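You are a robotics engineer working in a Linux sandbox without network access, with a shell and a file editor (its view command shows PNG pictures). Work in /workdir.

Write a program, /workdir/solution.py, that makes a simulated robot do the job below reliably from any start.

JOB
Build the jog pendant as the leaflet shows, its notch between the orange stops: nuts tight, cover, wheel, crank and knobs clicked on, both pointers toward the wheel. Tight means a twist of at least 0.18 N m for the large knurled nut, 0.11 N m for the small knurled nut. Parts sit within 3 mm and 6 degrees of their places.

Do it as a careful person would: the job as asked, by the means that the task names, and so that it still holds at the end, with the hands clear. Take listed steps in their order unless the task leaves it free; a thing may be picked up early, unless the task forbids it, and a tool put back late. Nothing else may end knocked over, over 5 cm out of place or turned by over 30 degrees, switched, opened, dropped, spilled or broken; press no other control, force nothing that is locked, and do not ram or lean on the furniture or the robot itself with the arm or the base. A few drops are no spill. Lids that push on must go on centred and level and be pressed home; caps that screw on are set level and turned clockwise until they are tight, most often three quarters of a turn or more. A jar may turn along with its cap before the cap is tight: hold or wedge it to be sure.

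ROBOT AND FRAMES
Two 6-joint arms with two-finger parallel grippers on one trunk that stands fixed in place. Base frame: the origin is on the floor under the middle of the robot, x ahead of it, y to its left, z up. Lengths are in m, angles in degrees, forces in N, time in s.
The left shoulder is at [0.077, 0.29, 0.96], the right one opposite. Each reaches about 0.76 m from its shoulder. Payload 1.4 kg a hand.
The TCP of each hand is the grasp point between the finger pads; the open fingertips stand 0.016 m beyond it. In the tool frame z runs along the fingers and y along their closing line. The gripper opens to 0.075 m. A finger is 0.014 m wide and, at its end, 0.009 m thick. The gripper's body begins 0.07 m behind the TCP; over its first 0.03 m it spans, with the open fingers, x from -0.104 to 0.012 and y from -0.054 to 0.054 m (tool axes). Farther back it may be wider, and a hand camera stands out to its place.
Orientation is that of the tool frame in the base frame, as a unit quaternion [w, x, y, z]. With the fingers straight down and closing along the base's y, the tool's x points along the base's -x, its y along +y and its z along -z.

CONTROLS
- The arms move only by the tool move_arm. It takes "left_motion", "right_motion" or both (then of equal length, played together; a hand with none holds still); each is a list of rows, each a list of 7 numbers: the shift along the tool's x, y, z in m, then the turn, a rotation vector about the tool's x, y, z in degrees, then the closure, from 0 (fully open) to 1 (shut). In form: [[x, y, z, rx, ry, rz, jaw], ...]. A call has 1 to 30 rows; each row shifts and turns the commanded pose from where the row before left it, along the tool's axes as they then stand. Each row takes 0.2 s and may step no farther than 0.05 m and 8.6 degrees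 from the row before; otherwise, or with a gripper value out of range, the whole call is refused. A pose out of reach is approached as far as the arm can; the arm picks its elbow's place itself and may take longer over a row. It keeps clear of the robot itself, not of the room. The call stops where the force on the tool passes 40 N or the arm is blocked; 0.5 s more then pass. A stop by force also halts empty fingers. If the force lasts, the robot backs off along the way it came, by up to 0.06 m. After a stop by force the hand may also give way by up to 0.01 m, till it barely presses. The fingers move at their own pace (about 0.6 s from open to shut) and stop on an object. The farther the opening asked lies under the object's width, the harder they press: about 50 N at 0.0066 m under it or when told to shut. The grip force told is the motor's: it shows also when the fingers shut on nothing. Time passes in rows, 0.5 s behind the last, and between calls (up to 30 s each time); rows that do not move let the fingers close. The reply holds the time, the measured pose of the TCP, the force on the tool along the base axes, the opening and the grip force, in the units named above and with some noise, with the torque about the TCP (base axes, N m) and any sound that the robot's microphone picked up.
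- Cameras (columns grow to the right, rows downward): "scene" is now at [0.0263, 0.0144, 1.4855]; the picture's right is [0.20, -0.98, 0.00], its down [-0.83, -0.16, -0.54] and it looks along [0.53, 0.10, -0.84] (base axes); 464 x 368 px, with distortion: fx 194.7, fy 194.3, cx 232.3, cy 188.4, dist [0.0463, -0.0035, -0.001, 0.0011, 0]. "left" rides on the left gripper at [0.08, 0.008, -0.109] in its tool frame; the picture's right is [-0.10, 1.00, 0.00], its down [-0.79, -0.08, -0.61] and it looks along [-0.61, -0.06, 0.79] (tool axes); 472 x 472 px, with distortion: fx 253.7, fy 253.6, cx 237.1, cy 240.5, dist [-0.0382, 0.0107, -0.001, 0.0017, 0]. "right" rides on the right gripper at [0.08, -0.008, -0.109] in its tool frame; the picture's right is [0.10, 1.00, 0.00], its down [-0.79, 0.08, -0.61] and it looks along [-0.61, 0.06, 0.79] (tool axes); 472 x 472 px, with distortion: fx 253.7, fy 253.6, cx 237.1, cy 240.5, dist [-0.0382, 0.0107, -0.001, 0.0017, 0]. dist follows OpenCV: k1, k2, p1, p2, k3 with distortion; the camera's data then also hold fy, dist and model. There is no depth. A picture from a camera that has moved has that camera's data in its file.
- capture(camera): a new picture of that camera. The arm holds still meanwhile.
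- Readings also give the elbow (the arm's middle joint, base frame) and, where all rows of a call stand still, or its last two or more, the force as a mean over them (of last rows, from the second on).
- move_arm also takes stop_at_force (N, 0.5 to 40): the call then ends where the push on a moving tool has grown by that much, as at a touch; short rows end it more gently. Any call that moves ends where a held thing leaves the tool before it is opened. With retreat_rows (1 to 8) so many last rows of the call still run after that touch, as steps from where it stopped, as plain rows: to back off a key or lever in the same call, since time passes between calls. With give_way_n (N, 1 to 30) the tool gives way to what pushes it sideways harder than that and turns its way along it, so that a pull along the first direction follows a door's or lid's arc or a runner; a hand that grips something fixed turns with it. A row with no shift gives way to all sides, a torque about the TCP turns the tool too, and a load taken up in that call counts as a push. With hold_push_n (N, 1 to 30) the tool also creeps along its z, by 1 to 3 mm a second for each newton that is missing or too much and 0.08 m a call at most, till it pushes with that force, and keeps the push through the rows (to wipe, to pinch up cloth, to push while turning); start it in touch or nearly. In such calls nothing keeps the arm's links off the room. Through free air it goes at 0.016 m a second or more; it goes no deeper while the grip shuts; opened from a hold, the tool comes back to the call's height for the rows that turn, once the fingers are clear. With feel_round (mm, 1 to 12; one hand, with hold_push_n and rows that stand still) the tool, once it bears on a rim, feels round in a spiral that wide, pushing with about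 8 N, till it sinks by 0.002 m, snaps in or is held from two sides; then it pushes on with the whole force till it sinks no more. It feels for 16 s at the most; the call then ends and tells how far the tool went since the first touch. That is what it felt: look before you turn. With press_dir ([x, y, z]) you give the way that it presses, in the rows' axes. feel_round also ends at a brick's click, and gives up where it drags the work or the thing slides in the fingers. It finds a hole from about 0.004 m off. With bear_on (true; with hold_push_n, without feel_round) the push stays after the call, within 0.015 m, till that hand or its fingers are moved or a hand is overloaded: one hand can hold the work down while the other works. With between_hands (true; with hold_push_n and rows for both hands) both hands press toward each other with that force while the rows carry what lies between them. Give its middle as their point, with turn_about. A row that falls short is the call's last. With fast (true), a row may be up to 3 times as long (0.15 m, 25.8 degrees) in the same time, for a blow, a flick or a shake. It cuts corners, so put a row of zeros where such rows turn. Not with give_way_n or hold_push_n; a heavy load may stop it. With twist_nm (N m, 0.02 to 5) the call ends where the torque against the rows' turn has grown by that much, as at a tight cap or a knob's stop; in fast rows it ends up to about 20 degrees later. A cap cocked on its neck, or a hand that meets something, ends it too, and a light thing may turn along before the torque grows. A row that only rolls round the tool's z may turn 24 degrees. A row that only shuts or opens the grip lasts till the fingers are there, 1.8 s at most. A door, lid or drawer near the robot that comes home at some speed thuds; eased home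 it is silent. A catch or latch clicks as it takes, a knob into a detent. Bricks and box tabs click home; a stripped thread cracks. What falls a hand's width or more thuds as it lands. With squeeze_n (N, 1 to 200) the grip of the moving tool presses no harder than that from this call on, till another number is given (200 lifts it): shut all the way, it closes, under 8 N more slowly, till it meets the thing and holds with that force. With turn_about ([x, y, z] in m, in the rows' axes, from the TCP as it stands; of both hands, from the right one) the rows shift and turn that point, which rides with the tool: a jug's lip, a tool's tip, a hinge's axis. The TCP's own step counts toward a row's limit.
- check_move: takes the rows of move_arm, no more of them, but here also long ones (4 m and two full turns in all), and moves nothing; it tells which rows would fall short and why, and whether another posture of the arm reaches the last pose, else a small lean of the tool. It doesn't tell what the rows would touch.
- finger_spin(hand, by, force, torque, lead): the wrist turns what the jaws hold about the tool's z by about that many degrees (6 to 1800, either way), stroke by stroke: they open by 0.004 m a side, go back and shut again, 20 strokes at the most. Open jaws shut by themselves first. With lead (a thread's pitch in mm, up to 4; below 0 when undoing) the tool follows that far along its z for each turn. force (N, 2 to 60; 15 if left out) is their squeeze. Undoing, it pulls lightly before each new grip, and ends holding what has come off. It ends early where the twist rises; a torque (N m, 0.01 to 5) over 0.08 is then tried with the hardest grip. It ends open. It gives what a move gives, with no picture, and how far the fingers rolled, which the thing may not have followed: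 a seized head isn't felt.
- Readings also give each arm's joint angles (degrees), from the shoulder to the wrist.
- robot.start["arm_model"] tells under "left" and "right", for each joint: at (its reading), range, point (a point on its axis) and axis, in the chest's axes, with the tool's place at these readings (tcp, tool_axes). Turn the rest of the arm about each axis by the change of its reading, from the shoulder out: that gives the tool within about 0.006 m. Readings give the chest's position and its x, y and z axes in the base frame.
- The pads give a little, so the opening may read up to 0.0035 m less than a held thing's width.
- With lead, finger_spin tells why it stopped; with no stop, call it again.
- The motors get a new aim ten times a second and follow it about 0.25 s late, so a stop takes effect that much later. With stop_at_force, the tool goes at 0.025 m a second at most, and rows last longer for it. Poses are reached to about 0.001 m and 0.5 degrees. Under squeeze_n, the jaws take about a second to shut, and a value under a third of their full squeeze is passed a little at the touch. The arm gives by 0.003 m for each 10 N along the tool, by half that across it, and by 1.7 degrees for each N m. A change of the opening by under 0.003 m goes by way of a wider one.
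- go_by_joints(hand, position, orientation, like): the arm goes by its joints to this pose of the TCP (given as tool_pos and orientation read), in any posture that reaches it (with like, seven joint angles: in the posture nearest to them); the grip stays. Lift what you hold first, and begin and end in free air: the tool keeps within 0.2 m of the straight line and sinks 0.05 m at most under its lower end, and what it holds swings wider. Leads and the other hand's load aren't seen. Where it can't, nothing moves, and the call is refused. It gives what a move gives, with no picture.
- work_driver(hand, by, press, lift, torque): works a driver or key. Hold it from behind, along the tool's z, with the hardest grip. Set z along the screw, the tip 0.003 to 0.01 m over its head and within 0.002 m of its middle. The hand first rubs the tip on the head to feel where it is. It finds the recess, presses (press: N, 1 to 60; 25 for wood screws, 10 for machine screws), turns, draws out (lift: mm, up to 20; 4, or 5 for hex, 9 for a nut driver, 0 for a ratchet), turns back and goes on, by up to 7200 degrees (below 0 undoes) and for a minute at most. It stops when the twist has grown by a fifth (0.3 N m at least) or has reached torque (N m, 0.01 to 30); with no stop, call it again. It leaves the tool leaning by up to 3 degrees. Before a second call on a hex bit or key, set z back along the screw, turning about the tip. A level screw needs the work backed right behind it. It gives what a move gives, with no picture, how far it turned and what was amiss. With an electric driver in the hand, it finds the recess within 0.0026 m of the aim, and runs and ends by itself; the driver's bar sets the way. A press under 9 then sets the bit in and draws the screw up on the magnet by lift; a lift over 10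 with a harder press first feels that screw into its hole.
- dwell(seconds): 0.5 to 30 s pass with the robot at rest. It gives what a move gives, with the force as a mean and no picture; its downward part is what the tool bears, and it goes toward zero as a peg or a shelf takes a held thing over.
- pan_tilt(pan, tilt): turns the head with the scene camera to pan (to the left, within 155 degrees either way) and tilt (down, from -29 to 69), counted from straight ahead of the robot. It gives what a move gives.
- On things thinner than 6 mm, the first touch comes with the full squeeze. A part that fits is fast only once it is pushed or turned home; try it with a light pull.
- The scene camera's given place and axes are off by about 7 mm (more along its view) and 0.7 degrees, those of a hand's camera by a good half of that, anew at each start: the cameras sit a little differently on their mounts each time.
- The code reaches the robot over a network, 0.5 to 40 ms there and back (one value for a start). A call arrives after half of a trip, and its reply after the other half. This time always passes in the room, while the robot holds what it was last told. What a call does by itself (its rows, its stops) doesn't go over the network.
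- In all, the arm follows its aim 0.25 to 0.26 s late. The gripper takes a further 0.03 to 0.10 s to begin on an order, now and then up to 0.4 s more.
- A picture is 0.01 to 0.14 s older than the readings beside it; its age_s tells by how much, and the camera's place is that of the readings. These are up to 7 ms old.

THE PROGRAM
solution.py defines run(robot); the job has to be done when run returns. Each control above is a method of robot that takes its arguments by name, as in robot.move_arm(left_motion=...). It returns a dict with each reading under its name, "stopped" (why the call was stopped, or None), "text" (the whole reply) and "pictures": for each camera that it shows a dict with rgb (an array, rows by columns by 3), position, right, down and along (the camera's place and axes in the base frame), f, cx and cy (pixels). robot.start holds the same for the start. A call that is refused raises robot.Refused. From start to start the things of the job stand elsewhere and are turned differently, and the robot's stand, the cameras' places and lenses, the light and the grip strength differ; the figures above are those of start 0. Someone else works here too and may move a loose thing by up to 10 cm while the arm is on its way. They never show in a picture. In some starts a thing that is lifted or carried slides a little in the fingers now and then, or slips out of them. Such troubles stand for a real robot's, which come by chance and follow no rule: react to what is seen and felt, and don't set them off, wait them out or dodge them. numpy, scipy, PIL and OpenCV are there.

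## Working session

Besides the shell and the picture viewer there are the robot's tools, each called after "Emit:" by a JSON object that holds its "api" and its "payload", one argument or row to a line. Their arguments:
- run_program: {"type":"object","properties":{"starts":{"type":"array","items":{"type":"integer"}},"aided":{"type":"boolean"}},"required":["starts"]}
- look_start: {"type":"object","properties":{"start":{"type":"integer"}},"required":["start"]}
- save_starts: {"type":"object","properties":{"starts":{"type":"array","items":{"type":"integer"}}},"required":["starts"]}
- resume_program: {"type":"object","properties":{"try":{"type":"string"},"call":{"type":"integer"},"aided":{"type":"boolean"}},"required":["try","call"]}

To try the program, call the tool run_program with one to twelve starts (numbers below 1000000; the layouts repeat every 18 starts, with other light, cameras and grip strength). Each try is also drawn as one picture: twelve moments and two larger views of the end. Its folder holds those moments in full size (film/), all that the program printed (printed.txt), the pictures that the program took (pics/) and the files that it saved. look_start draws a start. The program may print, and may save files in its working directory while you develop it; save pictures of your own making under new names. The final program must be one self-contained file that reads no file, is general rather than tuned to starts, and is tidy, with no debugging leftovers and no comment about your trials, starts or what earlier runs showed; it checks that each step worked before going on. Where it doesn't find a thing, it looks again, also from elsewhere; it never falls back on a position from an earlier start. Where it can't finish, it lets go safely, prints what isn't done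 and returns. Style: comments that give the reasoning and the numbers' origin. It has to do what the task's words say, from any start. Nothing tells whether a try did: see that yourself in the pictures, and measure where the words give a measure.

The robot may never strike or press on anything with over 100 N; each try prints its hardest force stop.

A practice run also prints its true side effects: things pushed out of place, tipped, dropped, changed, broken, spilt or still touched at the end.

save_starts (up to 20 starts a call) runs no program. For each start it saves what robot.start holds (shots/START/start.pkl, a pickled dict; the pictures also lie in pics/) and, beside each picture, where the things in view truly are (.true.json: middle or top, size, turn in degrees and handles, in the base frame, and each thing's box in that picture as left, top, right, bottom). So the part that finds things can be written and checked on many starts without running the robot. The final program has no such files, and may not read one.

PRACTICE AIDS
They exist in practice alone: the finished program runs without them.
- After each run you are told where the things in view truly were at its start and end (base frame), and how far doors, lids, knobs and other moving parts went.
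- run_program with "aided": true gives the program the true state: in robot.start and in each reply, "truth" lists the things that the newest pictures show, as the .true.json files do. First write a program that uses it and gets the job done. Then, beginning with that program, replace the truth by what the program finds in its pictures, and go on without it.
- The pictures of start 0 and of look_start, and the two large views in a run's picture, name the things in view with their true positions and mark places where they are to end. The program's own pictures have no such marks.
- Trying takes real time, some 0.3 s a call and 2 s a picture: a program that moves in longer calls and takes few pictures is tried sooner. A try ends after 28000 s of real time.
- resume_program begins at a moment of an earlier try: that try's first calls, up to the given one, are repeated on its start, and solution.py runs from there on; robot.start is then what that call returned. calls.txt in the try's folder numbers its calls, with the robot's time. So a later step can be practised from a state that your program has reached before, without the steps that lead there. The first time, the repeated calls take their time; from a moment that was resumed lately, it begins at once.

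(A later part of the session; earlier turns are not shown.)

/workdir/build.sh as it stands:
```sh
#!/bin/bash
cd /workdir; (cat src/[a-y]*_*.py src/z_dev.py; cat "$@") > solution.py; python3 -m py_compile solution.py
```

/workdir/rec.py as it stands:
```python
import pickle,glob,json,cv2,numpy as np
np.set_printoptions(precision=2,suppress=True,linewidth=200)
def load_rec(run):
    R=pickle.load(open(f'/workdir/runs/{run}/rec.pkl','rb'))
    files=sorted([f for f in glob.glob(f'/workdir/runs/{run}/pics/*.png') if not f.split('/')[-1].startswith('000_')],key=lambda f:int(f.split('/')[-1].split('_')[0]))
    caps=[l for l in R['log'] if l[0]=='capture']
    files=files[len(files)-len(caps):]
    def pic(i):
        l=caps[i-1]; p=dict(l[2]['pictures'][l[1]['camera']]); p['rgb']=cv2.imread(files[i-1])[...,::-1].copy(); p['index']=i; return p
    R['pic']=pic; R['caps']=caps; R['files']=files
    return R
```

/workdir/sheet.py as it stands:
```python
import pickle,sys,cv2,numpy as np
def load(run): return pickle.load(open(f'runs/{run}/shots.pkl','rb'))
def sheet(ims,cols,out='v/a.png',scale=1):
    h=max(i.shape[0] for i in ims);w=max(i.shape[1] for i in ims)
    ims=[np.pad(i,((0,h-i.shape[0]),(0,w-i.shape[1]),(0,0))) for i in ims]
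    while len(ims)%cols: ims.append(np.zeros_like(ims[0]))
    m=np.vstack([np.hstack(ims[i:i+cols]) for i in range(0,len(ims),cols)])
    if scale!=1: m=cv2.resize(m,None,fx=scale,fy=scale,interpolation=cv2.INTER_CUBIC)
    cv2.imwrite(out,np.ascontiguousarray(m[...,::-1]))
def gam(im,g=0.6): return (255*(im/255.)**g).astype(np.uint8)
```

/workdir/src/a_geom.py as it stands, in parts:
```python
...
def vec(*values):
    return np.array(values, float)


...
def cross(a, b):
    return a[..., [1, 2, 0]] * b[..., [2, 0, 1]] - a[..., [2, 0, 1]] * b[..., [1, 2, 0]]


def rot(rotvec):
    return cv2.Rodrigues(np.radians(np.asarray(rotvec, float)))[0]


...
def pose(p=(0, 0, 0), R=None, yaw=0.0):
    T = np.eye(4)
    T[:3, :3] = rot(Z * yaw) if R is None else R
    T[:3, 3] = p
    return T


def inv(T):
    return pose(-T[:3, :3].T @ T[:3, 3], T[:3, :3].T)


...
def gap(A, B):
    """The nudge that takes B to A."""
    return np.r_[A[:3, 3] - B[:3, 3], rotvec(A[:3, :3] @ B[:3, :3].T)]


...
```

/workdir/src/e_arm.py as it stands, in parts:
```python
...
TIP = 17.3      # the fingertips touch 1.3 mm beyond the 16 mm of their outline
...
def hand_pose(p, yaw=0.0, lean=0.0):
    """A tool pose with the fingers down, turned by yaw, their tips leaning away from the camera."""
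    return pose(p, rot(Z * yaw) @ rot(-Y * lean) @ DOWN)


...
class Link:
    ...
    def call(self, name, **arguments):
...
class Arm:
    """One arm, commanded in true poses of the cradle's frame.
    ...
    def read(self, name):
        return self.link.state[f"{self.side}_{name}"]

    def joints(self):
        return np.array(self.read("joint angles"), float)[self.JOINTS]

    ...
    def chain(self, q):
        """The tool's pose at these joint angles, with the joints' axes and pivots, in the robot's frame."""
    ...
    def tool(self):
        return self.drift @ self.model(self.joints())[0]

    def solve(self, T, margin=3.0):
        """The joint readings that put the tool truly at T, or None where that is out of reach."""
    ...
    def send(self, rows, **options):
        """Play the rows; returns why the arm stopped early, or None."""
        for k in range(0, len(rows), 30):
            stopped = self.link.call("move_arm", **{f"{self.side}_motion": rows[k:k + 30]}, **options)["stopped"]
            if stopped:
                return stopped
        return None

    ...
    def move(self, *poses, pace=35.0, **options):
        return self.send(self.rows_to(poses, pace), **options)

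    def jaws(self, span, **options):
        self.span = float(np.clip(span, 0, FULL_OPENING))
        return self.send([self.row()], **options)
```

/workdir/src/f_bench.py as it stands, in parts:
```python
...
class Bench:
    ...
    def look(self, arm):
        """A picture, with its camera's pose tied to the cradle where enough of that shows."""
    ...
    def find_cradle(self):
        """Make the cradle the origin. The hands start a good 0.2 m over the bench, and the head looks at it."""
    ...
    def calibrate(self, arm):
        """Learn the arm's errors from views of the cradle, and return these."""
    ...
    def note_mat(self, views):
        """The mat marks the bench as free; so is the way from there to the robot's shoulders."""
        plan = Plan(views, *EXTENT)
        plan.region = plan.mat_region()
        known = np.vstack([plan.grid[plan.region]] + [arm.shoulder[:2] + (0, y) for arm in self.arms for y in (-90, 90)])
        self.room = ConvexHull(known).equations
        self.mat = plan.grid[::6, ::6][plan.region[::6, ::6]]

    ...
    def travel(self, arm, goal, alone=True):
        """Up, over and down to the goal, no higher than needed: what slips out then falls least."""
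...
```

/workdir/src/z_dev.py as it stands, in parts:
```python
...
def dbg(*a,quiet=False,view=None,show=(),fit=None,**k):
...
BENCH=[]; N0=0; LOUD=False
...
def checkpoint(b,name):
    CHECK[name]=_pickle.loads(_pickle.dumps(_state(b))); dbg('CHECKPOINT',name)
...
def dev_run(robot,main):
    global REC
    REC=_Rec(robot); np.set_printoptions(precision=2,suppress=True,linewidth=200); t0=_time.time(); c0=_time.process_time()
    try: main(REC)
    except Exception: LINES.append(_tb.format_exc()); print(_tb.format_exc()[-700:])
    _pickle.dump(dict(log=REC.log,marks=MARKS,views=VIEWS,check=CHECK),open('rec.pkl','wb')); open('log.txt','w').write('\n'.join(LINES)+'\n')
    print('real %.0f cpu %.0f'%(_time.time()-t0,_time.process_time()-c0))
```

```bash
cd /workdir && cat t_dither.py; cat > t_lag.py <<'E'
from dev import *
import sys
class L: pass
def mkarm(R,side):
    l=L(); l.state=dict(R['log'][0][2]); a=Arm(l,side); return a
def rowT(r): return pose(np.array(r[:3])*1000,rot(r[3:6]))
def ik(a,T,q):
    q=q.copy()
    for _ in range(8):
        now,ax,pv=a.chain(q); J=np.vstack([np.radians(cross(ax,now[:3,3]-pv)).T,ax.T]); q=q+np.linalg.solve(J,gap(T,now))
    return q
def readT(r,side):
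    w,x,y,z=r[side+'_orientation']; return pose(1000*np.array(r[side+'_tool_pos']),Rotation.from_quat([x,y,z,w]).as_matrix())
def series(run,side):
    R=load_rec(run); a=mkarm(R,side); C=readT(R['log'][0][2],side); out=[]; qp=a.joints()
    for i,(n,k,r) in enumerate(R['log'][1:],1):
        if n!='move_arm' or side+'_motion' not in k: continue
        if r['stopped'] or 'hold_push_n' in k: break
        for row in k[side+'_motion']: Cp=C; C=C@rowT(row)
        q=np.array(r[side+'_joint angles'])[a.JOINTS]; qc=ik(a,C,q); ql=ik(a,Cp,q)
        now,ax,pv=a.chain(q); tau=np.array([ax[j]@(cross((now[:3,3]-pv[j])/1000,np.array(r[side+'_contact_force']))+r[side+'_wrist_torque']) for j in range(6)])
        out.append((i,len(k[side+'_motion']),qc-ql,qc-q,tau,gap(C,readT(r,side)),q))
    return out
if __name__=='__main__':
    for o in series(sys.argv[1],sys.argv[2]): print('%3d %2d'%o[:2],*[' '.join(f%x for x in v)+' |' for v,f in zip(o[2:6],('%5.1f','%5.2f','%5.2f','%4.1f'))])
E
python3 t_lag.py 013_start5 left
```

```text
def main(robot):
    b=Bench(robot); BENCH[:]=[b]
    b.find_cradle(); b.survey(); checkpoint(b,'survey')
    arm=b.arms[0]; rng=np.random.default_rng(1)
    G0=hand_pose([-10,0,75]); b.travel(arm,G0)
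    def shake(amps,d):
        R=arm.tool()[:3,:3]; pts=[a*(-1)**k*(R.T@d) for k,a in enumerate(amps)]+[np.zeros(3)]
        return [arm.row(pose(q-p)) for p,q in zip([np.zeros(3)]+pts,pts)]
    for name,amps,d in (('plain',[],Z),('A',[3,2.5,2,1.5,1,.5],vec(1,1,0)),('B',[4,4,3,3,2,2,1,1],vec(1,1,0)),('C',[3,2.5,2,1.5,1,.5],vec(1,1,1)),('up',[8],Z)):
        errs=[]
        for trial in range(3):
            G=shifted(G0,np.r_[rng.uniform(-8,8,2),0]); e=[]
            for it in range(4):
                arm.send(arm.rows_to([G])+(shake(amps,d) if amps else []))
                b.look(arm); e.append(gap(arm.tool(),G)[:3])
            errs.append(e)
        errs=np.array(errs); print(name,'xy',np.round(np.sqrt((errs[...,:2]**2).sum(2).mean(0)),2),'z',np.round(np.sqrt((errs[...,2]**2).mean(0)),2))
def run(robot): dev_run(robot,main)
  2  5   6.8  -1.7   1.6   0.0   0.1   6.7 | -0.31  0.07 -0.42  0.46  0.17 -0.29 | -0.26  0.05 -0.36 -0.41  0.18 -0.03 |  1.9  1.4  0.6  0.2 -0.1  0.1 |
  4  6  -1.6   8.3 -12.1   3.8   0.3  -6.6 | -0.05  0.47 -0.92  0.47  0.13 -0.07 |  0.39  0.85  2.29  1.93 -0.24  0.11 |  1.7 -1.0 -1.0  0.0  0.0 -0.1 |
  5  1   0.0   0.0   0.0   0.0   0.0   0.0 | -0.05  0.57 -0.92  0.57  0.13 -0.07 |  0.04  0.40  0.84  0.65 -0.05  0.02 |  1.4 -0.6 -1.1  0.1  0.2 -0.0 |
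  7  1   0.0   0.0   0.0   0.0   0.0   0.0 |  0.05  0.27 -0.52  0.67  0.13  0.03 |  0.24  0.71  1.92  1.66 -0.12  0.05 | -0.9  0.9  0.4  0.4  0.3 -0.0 |
  9  1   0.0   0.0   0.0   0.0   0.0   0.0 |  0.05 -0.53  0.68 -0.03  0.13  0.03 |  0.47 -0.83 -1.88 -1.52 -0.20  0.06 | -1.9  1.9 -0.6  0.3  0.1 -0.0 |
 11  1   0.0   0.0   0.0   0.0   0.0   0.0 |  0.05 -0.33 -0.22  0.37  0.13  0.03 |  0.25  0.06 -0.47 -0.59 -0.13  0.03 | -0.9  0.3  1.0  0.1 -0.1 -0.0 |
 13  2  -0.6  -2.2   9.8  -7.9  -0.1  -3.2 |  0.31  0.16 -0.31  0.12  0.09  0.55 |  0.39 -0.85 -2.70 -2.08 -0.16 -0.10 | -1.4 -2.3 -2.0  0.1 -0.0  0.2 |
 15  6   0.5   1.2  -1.5   0.3   0.0  -6.5 |  0.30  0.19 -0.28  0.33  0.13  0.21 | -0.65  1.25  2.47  1.77  0.16  0.21 | -1.8 -1.5 -1.3  0.2  0.2 -0.1 |
 17 12  -0.8  -1.2   2.1  -0.9  -0.0   6.5 |  0.06 -0.29 -0.14  0.18  0.13  0.45 |  0.12 -0.66 -2.04 -1.61 -0.05  0.15 |  0.6  1.1  1.6  0.2 -0.1  0.4 |
 19  6  -0.2  -2.2   3.9  -1.8   0.0   7.1 |  0.16 -0.49  0.11  0.14  0.06  0.56 |  0.21  0.34  0.77  0.45 -0.02 -0.09 | -0.3 -1.3  1.4  0.0 -0.2  0.3 |
 21 11   0.5   3.1  -5.6   2.6  -0.0  -7.2 |  0.26  0.61 -0.69  0.37  0.29  0.10 | -0.48  1.54  2.73  2.27  0.15  0.09 | -0.3 -0.7 -2.5  0.3  0.2 -0.2 |
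 23  3  -3.2   2.1  -6.1   1.0  -0.7  -4.8 | -0.11  0.90 -0.91  0.12 -0.24 -0.13 | -0.28 -1.20 -2.06 -1.99  0.13 -0.23 |  1.8  0.8 -4.2 -0.1  0.1 -0.1 |
 25  4   1.0  -6.1   9.9  -1.5   0.6   0.6 |  0.56 -0.36  0.05  0.27  0.25  0.65 | -0.19 -0.21 -1.70 -1.44  0.13 -0.14 | -2.4 -1.0  0.3  0.2 -0.2  0.0 |
 27  4  -5.3   0.2  -0.6   0.4   0.1   0.1 |  0.28  0.01  0.08 -0.00  0.04  0.47 |  0.08  0.27  1.27  0.97 -0.07  0.12 | -0.5 -1.6 -2.4  0.2 -0.2  0.2 |
 29  4   0.5   8.9 -15.7   4.5  -0.7  -0.7 |  0.40  0.08  0.13 -0.09 -0.26  0.26 | -0.21  1.56  2.80  2.41  0.03  0.16 | -0.3 -4.1 -2.8 -0.2  0.1 -0.2 |
 31  3  -4.5   2.4  -4.5   2.0  -0.1  -0.1 |  0.11  0.55 -1.07  1.15  0.22  0.27 | -0.20  1.14  1.94  1.77  0.10  0.12 | -2.4 -0.5 -0.8  0.0  0.7  0.2 |
 33  4  -2.4  -4.9   7.9  -0.6   0.7   0.0 |  0.09 -0.66  0.17  0.29  0.16  0.07 | -0.15 -0.57 -2.02 -1.52  0.08 -0.08 | -0.8 -0.5  2.5  0.2 -0.3  0.1 |
 35  6   4.5  -6.9   3.1   3.7  -0.0   4.0 |  0.88 -0.16 -0.08  0.58  0.12  0.77 |  0.19 -0.05 -0.42 -0.36 -0.11  0.00 | -2.3 -3.4 -0.1  0.0  0.3 -0.1 |
 69  7   1.7   6.0  -6.4   0.4  -0.0  -5.8 |  0.54  0.08  0.35 -0.36  0.20  0.74 | -0.54  0.67  1.92  1.36  0.11  0.19 | -0.8 -3.5 -3.1  0.1  0.0  0.0 |
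 71  9  -1.1  -0.7   1.0  -0.4   0.0   6.7 | -0.04 -0.28 -0.07 -0.02  0.33  0.29 |  0.35  0.63  1.70  1.14 -0.09 -0.07 |  1.0  0.7  0.9  0.3 -0.3  0.3 |
 73  1   0.0   0.0   0.0   0.0   0.0   0.0 | -0.04 -0.18 -0.17  0.28  0.13  0.29 |  0.10  0.20  0.26  0.13 -0.04 -0.01 |  0.7  0.6  1.2  0.2 -0.2  0.3 |
 74  5   1.1   1.8   1.7  -3.4   0.0  -5.8 |  0.34 -0.13  0.42 -0.22  0.06  0.01 |  0.31 -0.58 -1.96 -1.33 -0.13  0.10 | -1.3 -0.4 -0.5  0.0  0.2 -0.3 |
 75  1   0.4   1.4   1.1  -2.3  -0.1  -0.3 | -0.06  0.43 -0.76  0.74 -0.00  0.06 | -0.15 -0.41 -0.29  0.00  0.09 -0.02 |  1.3  0.5 -1.7  0.1  0.4  0.0 |
 77  1  -0.4   0.7  -1.4   0.9  -0.5  -0.3 | -0.17  0.12 -0.70  0.64 -0.02 -0.06 |  0.50  0.81  2.17  1.42 -0.20  0.14 |  1.4  0.8  1.5  0.0  0.1  0.1 |
 79  1  -0.5  -0.2  -0.2   0.3  -0.4  -0.2 | -0.42  0.07 -0.47  0.58 -0.35  0.01 | -0.13  0.36  0.88  0.57  0.06  0.06 |  0.5  1.7 -0.6 -0.1  0.3  0.4 |
 81  1  -0.3  -0.1   0.3  -0.1  -0.1  -0.0 | -0.20 -0.08 -0.26  0.63  0.10 -0.11 | -0.10 -0.21 -0.76 -0.56  0.07 -0.00 |  0.1  1.7 -0.5  0.2  0.3  0.2 |
 83  2   0.1   1.0   0.5  -1.6   0.2  -0.0 | -0.04  0.35 -0.78  0.69  0.08 -0.24 |  0.53 -0.03 -0.19 -0.16 -0.23  0.04 |  2.0  0.8  0.3  0.1  0.3 -0.3 |
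```

```bash
cd /workdir && cat > t_arm.py <<'E'
def main(robot):
    b=Bench(robot); BENCH[:]=[b]
    b.find_cradle(); arm=b.arms[0]; b.note_mat(b.calibrate(arm)); checkpoint(b,'cal')
    arm.jaws(20)
    G=hand_pose([-10,0,14+TIP+25]); b.travel(arm,G)
    def rep(tag):
        v=b.look(arm); T=v.cam@inv(arm.mount)
        dbg('X',tag,'cam',gap(T,G),'q',arm.joints(),'F',vec(*arm.read('contact_force')),arm.read('wrist_torque'))
    def rows(d,n=1,**o):
        R=arm.tool()[:3,:3]; return arm.send([arm.row(pose(R.T@vec(*d)/n))]*n,**o)
    rep('start')
    for k in range(6): rows((0,0,0)); rep('zero1')
    for k in range(3): rows((0,0,0),10); rep('zero10')
    for k in range(3): b.link.call('dwell',seconds=2); rep('dwell')
    for k in range(5): rows((0,0,-5),2); rep('down %d'%(5*k+5))
    for k in range(5):
        rows((0,0,-5),2); rep('into %d'%(5*k+5))
        if k in (1,4):
            rows((0,0,0),10); rep('  wait')
    rows((0,0,50),5); rep('up')
    for f in (5,20):
        rows((0,0,-20),4); rep('near')
        for k in range(2): rows((0,0,0),12,hold_push_n=f); rep('push %d'%f)
        rows((0,0,0),3); rep('  wait')
        for k in range(8):
            rows((0,0,6),1); rep('  back %d'%(6*k+6))
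            if gap(arm.tool(),G)[2]>-20: break
        arm.move(G); arm.move(G); rep('up')
def run(robot): dev_run(robot,main)
E
./build.sh t_arm.py
```

```text
(no output)
```

Emit:
{"api": "run_program", "payload": {
  "starts": [5]
}}

```text
start 5: the program ran to its end; ended at 100 s after 123 calls; force stops 0; side effects: none; picture: runs/014_start5/film.png
truly, at the start (base frame, m): back shell middle [0.39, 0.247, 0.749], turned -100.0 degrees; circuit board middle [0.395, 0.4, 0.762], turned -133.0 degrees; round encoder middle [0.526, 0.483, 0.763], turned -7.0 degrees; rotary switch middle [0.524, 0.233, 0.76], turned 132.0 degrees; cable gland middle [0.547, 0.351, 0.747], turned -97.0 degrees; scale ring middle [0.563, -0.16, 0.743], turned -112.0 degrees; front cover middle [0.402, 0.019, 0.746], turned -88.0 degrees; large knurled nut middle [0.407, -0.092, 0.744], turned 103.0 degrees; hand wheel middle [0.48, -0.075, 0.747], turned 59.0 degrees; crank handle middle [0.528, 0.12, 0.753], turned 140.0 degrees; small knurled nut middle [0.405, -0.193, 0.744], turned -79.0 degrees; small knurled nut middle [0.481, -0.217, 0.744], turned 121.0 degrees; selector knob middle [0.513, 0.038, 0.748], turned -102.0 degrees; selector knob middle [0.576, 0.048, 0.748], turned -90.0 degrees; handwheel pendant middle [0.41, -0.618, 1.022], turned -94.0 degrees; assembly cradle middle [0.4, 0.13, 0.752], turned -90.0 degrees
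truly, at the end (base frame, m): back shell middle [0.39, 0.247, 0.749], turned -100.0 degrees; circuit board middle [0.395, 0.4, 0.762], turned -133.0 degrees; rotary switch middle [0.524, 0.233, 0.76], turned 132.0 degrees; cable gland middle [0.547, 0.351, 0.747], turned -97.0 degrees; scale ring middle [0.563, -0.16, 0.743], turned -112.0 degrees; front cover middle [0.402, 0.019, 0.746], turned -88.0 degrees; large knurled nut middle [0.407, -0.092, 0.744], turned 103.0 degrees; hand wheel middle [0.48, -0.075, 0.747], turned 59.0 degrees; crank handle middle [0.528, 0.12, 0.753], turned 140.0 degrees; small knurled nut middle [0.405, -0.193, 0.744], turned -79.0 degrees; small knurled nut middle [0.481, -0.217, 0.744], turned 121.0 degrees; selector knob middle [0.513, 0.038, 0.748], turned -102.0 degrees; selector knob middle [0.576, 0.048, 0.748], turned -90.0 degrees; assembly cradle middle [0.4, 0.13, 0.752], turned -90.0 degrees; ring peg middle [0.335, -0.075, 0.748], turned -90.0 degrees; board rest middle [0.354, 0.348, 0.748], turned -82.0 degrees
real 92 cpu 10
```

```bash
cd /workdir && ./lg 014_start5 | grep " X \|>>" | cut -c1-170; tail -5 runs/014_start5/calls.txt; python3 - <<'E'
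from rec import *
R=load_rec('014_start5'); print(R['log'][-2][2]['text'])
E
```

```text
25 26s X start cam [-0.4 2.4 -2.4 0.4 -0.1 -0.3] q [25.4 41.6 91.7 46.8 91.5 17.8] F [6.6 -3.0 -1.2] [-0.01, 0.08, -0.08]
27 27s X zero1 cam [-0.3 2.4 -2.4 0.3 -0.1 -0.3] q [25.5 41.6 91.7 46.9 91.5 17.8] F [2.2 -1.0 -0.3] [0.04, 0.01, -0.03]
29 28s X zero1 cam [-0.3 2.3 -2.4 0.3 -0.1 -0.3] q [25.5 41.6 91.7 46.9 91.5 17.8] F [1.9 -0.3 -0.8] [-0.05, -0.04, -0.01]
31 29s X zero1 cam [-0.4 2.3 -2.4 0.3 -0.1 -0.3] q [25.5 41.6 91.7 46.9 91.5 17.8] F [2.2 -0.8 -1.1] [0.01, -0.01, 0.02]
33 30s X zero1 cam [-0.4 2.3 -2.3 0.4 -0.1 -0.3] q [25.5 41.6 91.8 46.9 91.5 17.8] F [1.9 -0.6 -0.4] [-0.01, 0.02, 0.0]
35 31s X zero1 cam [-0.4 2.3 -2.4 0.4 -0.1 -0.3] q [25.5 41.6 91.8 46.9 91.5 17.8] F [0.9 -0.2 -0.8] [-0.02, 0.03, 0.0]
37 32s X zero1 cam [-0.4 2.4 -2.4 0.3 -0.1 -0.3] q [25.5 41.6 91.8 46.9 91.5 17.8] F [1.6 -0.4 -0.6] [-0.01, 0.0, 0.01]
39 34s X zero10 cam [-0.5 2.3 -2.3 0.4 -0.1 -0.3] q [25.5 41.6 91.8 46.9 91.5 17.8] F [1.2 0.3 -1.4] [-0.01, 0.03, 0.02]
41 37s X zero10 cam [-0.5 2.3 -2.3 0.3 -0.1 -0.3] q [25.5 41.6 91.8 46.9 91.5 17.8] F [2.6 0.2 -0.1] [0.01, 0.01, -0.02]
43 40s X zero10 cam [-0.6 2.3 -2.3 0.4 -0.1 -0.3] q [25.5 41.6 91.8 46.9 91.5 17.8] F [2.2 -0.5 -0.2] [-0.01, -0.04, 0.01]
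45 42s X dwell cam [-0.7 2.2 -2.3 0.4 -0.1 -0.3] q [25.5 41.6 91.8 46.9 91.5 17.8] F [2.1 0 -0.3] [0.01, -0.03, -0.01]
47 45s X dwell cam [-0.7 2.1 -2.3 0.4 -0.1 -0.4] q [25.5 41.6 91.8 46.9 91.5 17.8] F [2.0 -0.1 -1.6] [0.0, 0.0, -0.05]
49 48s X dwell cam [-0.8 2.1 -2.3 0.4 -0.1 -0.3] q [25.5 41.6 91.8 46.9 91.5 17.8] F [1.5 -0.8 -0.6] [0.0, 0.01, -0.01]
51 50s X down 5 cam [0.4 0.7 -3.5 0.1 -0.6 -0.3] q [25.4 41.6 92.0 46.1 91.5 18.0] F [0.4 -0.7 3.0] [0.04, 0.06, 0.04]
53 50s X down 10 cam [-0.9 1.1 -8.8 0.2 -0.6 -0.3] q [25.7 42.0 92.7 45.1 91.5 18.0] F [-0.3 0.7 0.7] [-0.01, 0.01, -0.02]
55 52s X down 15 cam [-1.4 1.0 -15.0 0.3 -0.4 -0.3] q [25.7 42.7 93.0 44.2 91.5 18.0] F [-2.0 1.3 1.8] [-0.04, 0.02, -0.01]
57 53s X down 20 cam [-1.0 0.9 -19.8 0.3 -0.5 -0.3] q [25.6 43.4 93.1 43.4 91.5 18.0] F [-2.0 0.5 1.3] [0.01, 0.02, 0.0]
59 54s X down 25 cam [-0.3 0.7 -24.1 0.2 -0.6 -0.3] q [25.6 43.9 93.2 42.6 91.5 18.0] F [0.7 0.6 1.5] [-0.01, 0.01, 0.0]
61 56s X into 5 cam [-0.2 0.7 -24.7 0.1 -0.6 -0.3] q [25.6 44.0 93.2 42.5 91.5 18.0] F [0.4 1.0 3.2] [0.03, -0.01, -0.02]
63 57s X into 10 cam [-0.2 0.6 -24.7 0.2 -0.6 -0.3] q [25.5 44.1 93.2 42.5 91.5 18.0] F [-4.8 1.5 5.6] [0.04, -0.05, 0.07]
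65 59s X wait cam [-0.2 0.7 -24.7 0.1 -0.6 -0.3] q [25.6 44.1 93.2 42.5 91.5 18.0] F [-0.9 1.0 5.6] [0.06, 0.0, 0.01]
67 60s X into 15 cam [-0.2 0.6 -24.7 0.2 -0.6 -0.3] q [25.6 44.1 93.2 42.5 91.5 18.0] F [-1.4 0.6 8.4] [0.04, -0.09, 0.06]
69 61s X into 20 cam [-0.2 0.6 -24.7 0.2 -0.6 -0.3] q [25.8 44.2 93.2 42.4 91.5 18.1] F [-0.9 1.2 11.0] [0.11, 0.08, 0.01]
71 62s X into 25 cam [-0.2 0.6 -24.7 0.2 -0.5 -0.3] q [25.6 44.2 93.2 42.4 91.5 18.0] F [-1.4 1.8 12.4] [0.12, 0.0, 0.02]
73 65s X wait cam [-0.2 0.6 -24.7 0.2 -0.6 -0.3] q [25.6 44.2 93.2 42.4 91.5 18.0] F [-1.5 0.1 12.7] [0.13, 0.03, 0.05]
75 68s X up cam [-0.1 0.4 0.1 0.4 -0.3 -0.3] q [25.7 41.5 91.4 47.4 91.5 18.0] F [-1.4 -0.3 -0.6] [-0.01, -0.01, -0.03]
77 69s X near cam [2.0 -0.6 -14.2 0.3 -0.6 -0.3] q [25.6 43.3 91.8 44.7 91.5 18.0] F [-4.1 2.4 0.4] [0.0, -0.02, -0.01]
79 72s X push 5 cam [2.1 -0.5 -24.6 0.2 -0.7 -0.4] q [25.6 44.6 92.3 42.9 91.5 18.0] F [-0.3 0.8 6.7] [0.05, 0.03, 0.04]
81 75s X push 5 cam [2.1 -0.5 -24.7 0.2 -0.6 -0.4] q [25.6 44.7 92.2 43.0 91.5 18.0] F [0.5 -0.3 8.5] [0.15, 0.02, 0.04]
83 76s X wait cam [2.1 -0.5 -24.7 0.2 -0.6 -0.4] q [25.6 44.7 92.2 43.0 91.5 18.0] F [0.2 0.3 8.3] [0.1, 0.04, 0.01]
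85 77s X back 6 cam [2.1 -0.5 -24.7 0.2 -0.6 -0.4] q [25.6 44.7 92.2 43.1 91.5 18.0] F [-3.0 0.9 5.5] [0.06, -0.02, -0.02]
87 78s X back 12 cam [2.1 -0.5 -24.6 0.2 -0.6 -0.4] q [25.6 44.6 92.2 43.1 91.5 18.0] F [0.5 -1.0 1.5] [0.04, 0.02, 0.0]
89 79s X back 18 cam [1.7 -0.3 -24.6 0.3 -0.5 -0.4] q [25.7 44.5 92.3 43.2 91.5 18.0] F [2.6 -1.0 -0.7] [-0.02, 0.0, 0.01]
91 80s X back 24 cam [-0.1 0.4 -20.1 0.5 -0.1 -0.4] q [25.6 43.9 92.3 44.2 91.5 18.0] F [0 0.2 -1.4] [-0.01, 0.02, -0.03]
93 81s X back 30 cam [0.1 0.2 -14.9 0.5 -0.1 -0.4] q [25.7 43.4 91.8 45.2 91.5 18.0] F [0.5 0.2 -0.7] [-0.01, 0.02, -0.01]
96 82s X up cam [-0.7 -0.9 0.7 -0.1 0 -0.2] q [25.6 41.4 91.2 47.5 91.0 18.1] F [6.9 -3.3 -2.1] [0.05, 0.0, 0.0]
98 85s X near cam [0.5 -0.2 -17.2 -0.3 -0.5 -0.2] q [25.3 43.2 92.8 43.7 91.0 18.0] F [3.0 -1.5 0.6] [0.02, 0.06, -0.01]
100 88s X push 20 cam [0.5 0 -24.7 -0.5 0 -0.2] q [25.2 44.6 92.6 42.8 90.7 17.9] F [-3.2 1.2 17.2] [0.2, -0.03, 0.06]
102 91s X push 20 cam [0.5 0 -24.7 -0.5 0 -0.2] q [25.2 44.7 92.6 42.8 90.7 17.9] F [-4.8 2.0 21.5] [0.24, 0.0, 0.02]
104 92s X wait cam [0.5 0 -24.7 -0.5 0 -0.2] q [25.2 44.7 92.6 42.8 90.7 17.9] F [-4.0 1.1 21.3] [0.27, 0.0, 0.03]
106 93s X back 6 cam [0.5 0 -24.7 -0.5 0 -0.2] q [25.2 44.6 92.6 42.9 90.7 17.9] F [0.2 0.3 17.3] [0.3, 0.08, 0.04]
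108 94s X back 12 cam [0.5 0 -24.6 -0.5 0 -0.2] q [25.3 44.6 92.6 42.9 90.7 17.9] F [-2.3 0.7 15.2] [0.17, 0.13, 0.0]
110 95s X back 18 cam [0.5 0 -24.6 -0.5 0 -0.2] q [25.3 44.5 92.6 42.9 90.7 17.9] F [0.7 -0.5 12.2] [0.17, 0.11, 0.06]
112 95s X back 24 cam [0.5 0 -24.6 -0.5 0 -0.2] q [25.2 44.5 92.6 42.9 90.7 17.9] F [0.8 -0.1 9.2] [0.13, 0.07, 0.01]
114 96s X back 30 cam [0.5 0.1 -24.6 -0.6 -0.1 -0.2] q [25.4 44.4 92.8 42.8 90.6 17.9] F [-2.8 0.6 6.5] [0.07, 0.05, -0.02]
116 97s X back 36 cam [0.5 0 -24.6 -0.6 -0.1 -0.2] q [25.3 44.3 92.8 42.8 90.6 17.9] F [3.5 -2.0 3.3] [0.08, 0.03, -0.01]
118 98s X back 42 cam [0.5 0.1 -24.5 -0.6 -0.2 -0.1] q [25.3 44.2 93.0 42.7 90.6 17.9] F [0.1 0.4 0.0] [0.04, 0.01, -0.03]
120 99s X back 48 cam [-1.3 0.8 -23.7 -0.4 0.2 -0.1] q [25.4 44.0 93.0 43.3 90.6 17.9] F [4.7 -2.0 -2.4] [-0.06, -0.04, -0.04]
123 100s X up cam [0 0.4 1.2 0 -0.3 0.1] q [25.5 41.2 91.6 47.1 91.1 18.2] F [-2.7 1.6 0.3] [-0.01, 0.04, -0.04]
119 98.9 s move_arm
120 98.9 s capture
121 99.7 s move_arm
122 100.5 s move_arm
123 100.5 s capture
time_s: 100.5
left_tool_pos: [0.3924, 0.1297, 0.7954]
left_orientation: [0.005, 0.064, 0.998, 0.009]
left_contact_force: [-2.7, 1.6, 0.3]
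left_wrist_torque: [-0.01, 0.04, -0.04]
left_opening: 0.0203
left_gripper_force: 0.0
left_joint angles: [25.5, 41.2, 0.0, 91.6, 47.1, 91.1, 18.2]
left_elbow: [0.2325, 0.218, 1.1602]
right_tool_pos: [0.2287, -0.3407, 0.9504]
right_orientation: [-0.001, -0.001, 1.0, -0.001]
right_contact_force: [-0.3, -0.8, -0.1]
right_wrist_torque: [0.03, 0.02, 0.02]
right_opening: 0.0751
right_gripper_force: 0.1
right_joint angles: [-10.5, -11.5, 0.0, 121.8, 69.9, 90.1, -10.6]
right_elbow: [0.0289, -0.2946, 1.2195]
left joints allow a turn about the tool's z of: [140.0, -100.0]
chest position: [-0.0001, 0.0005, 0.9589]
chest axes: [[1.0, 0.0, 0.0], [0.0, 1.0, 0.0], [0.0, 0.0, 1.0]]
head pan, tilt: [16.8, 63.8]
```

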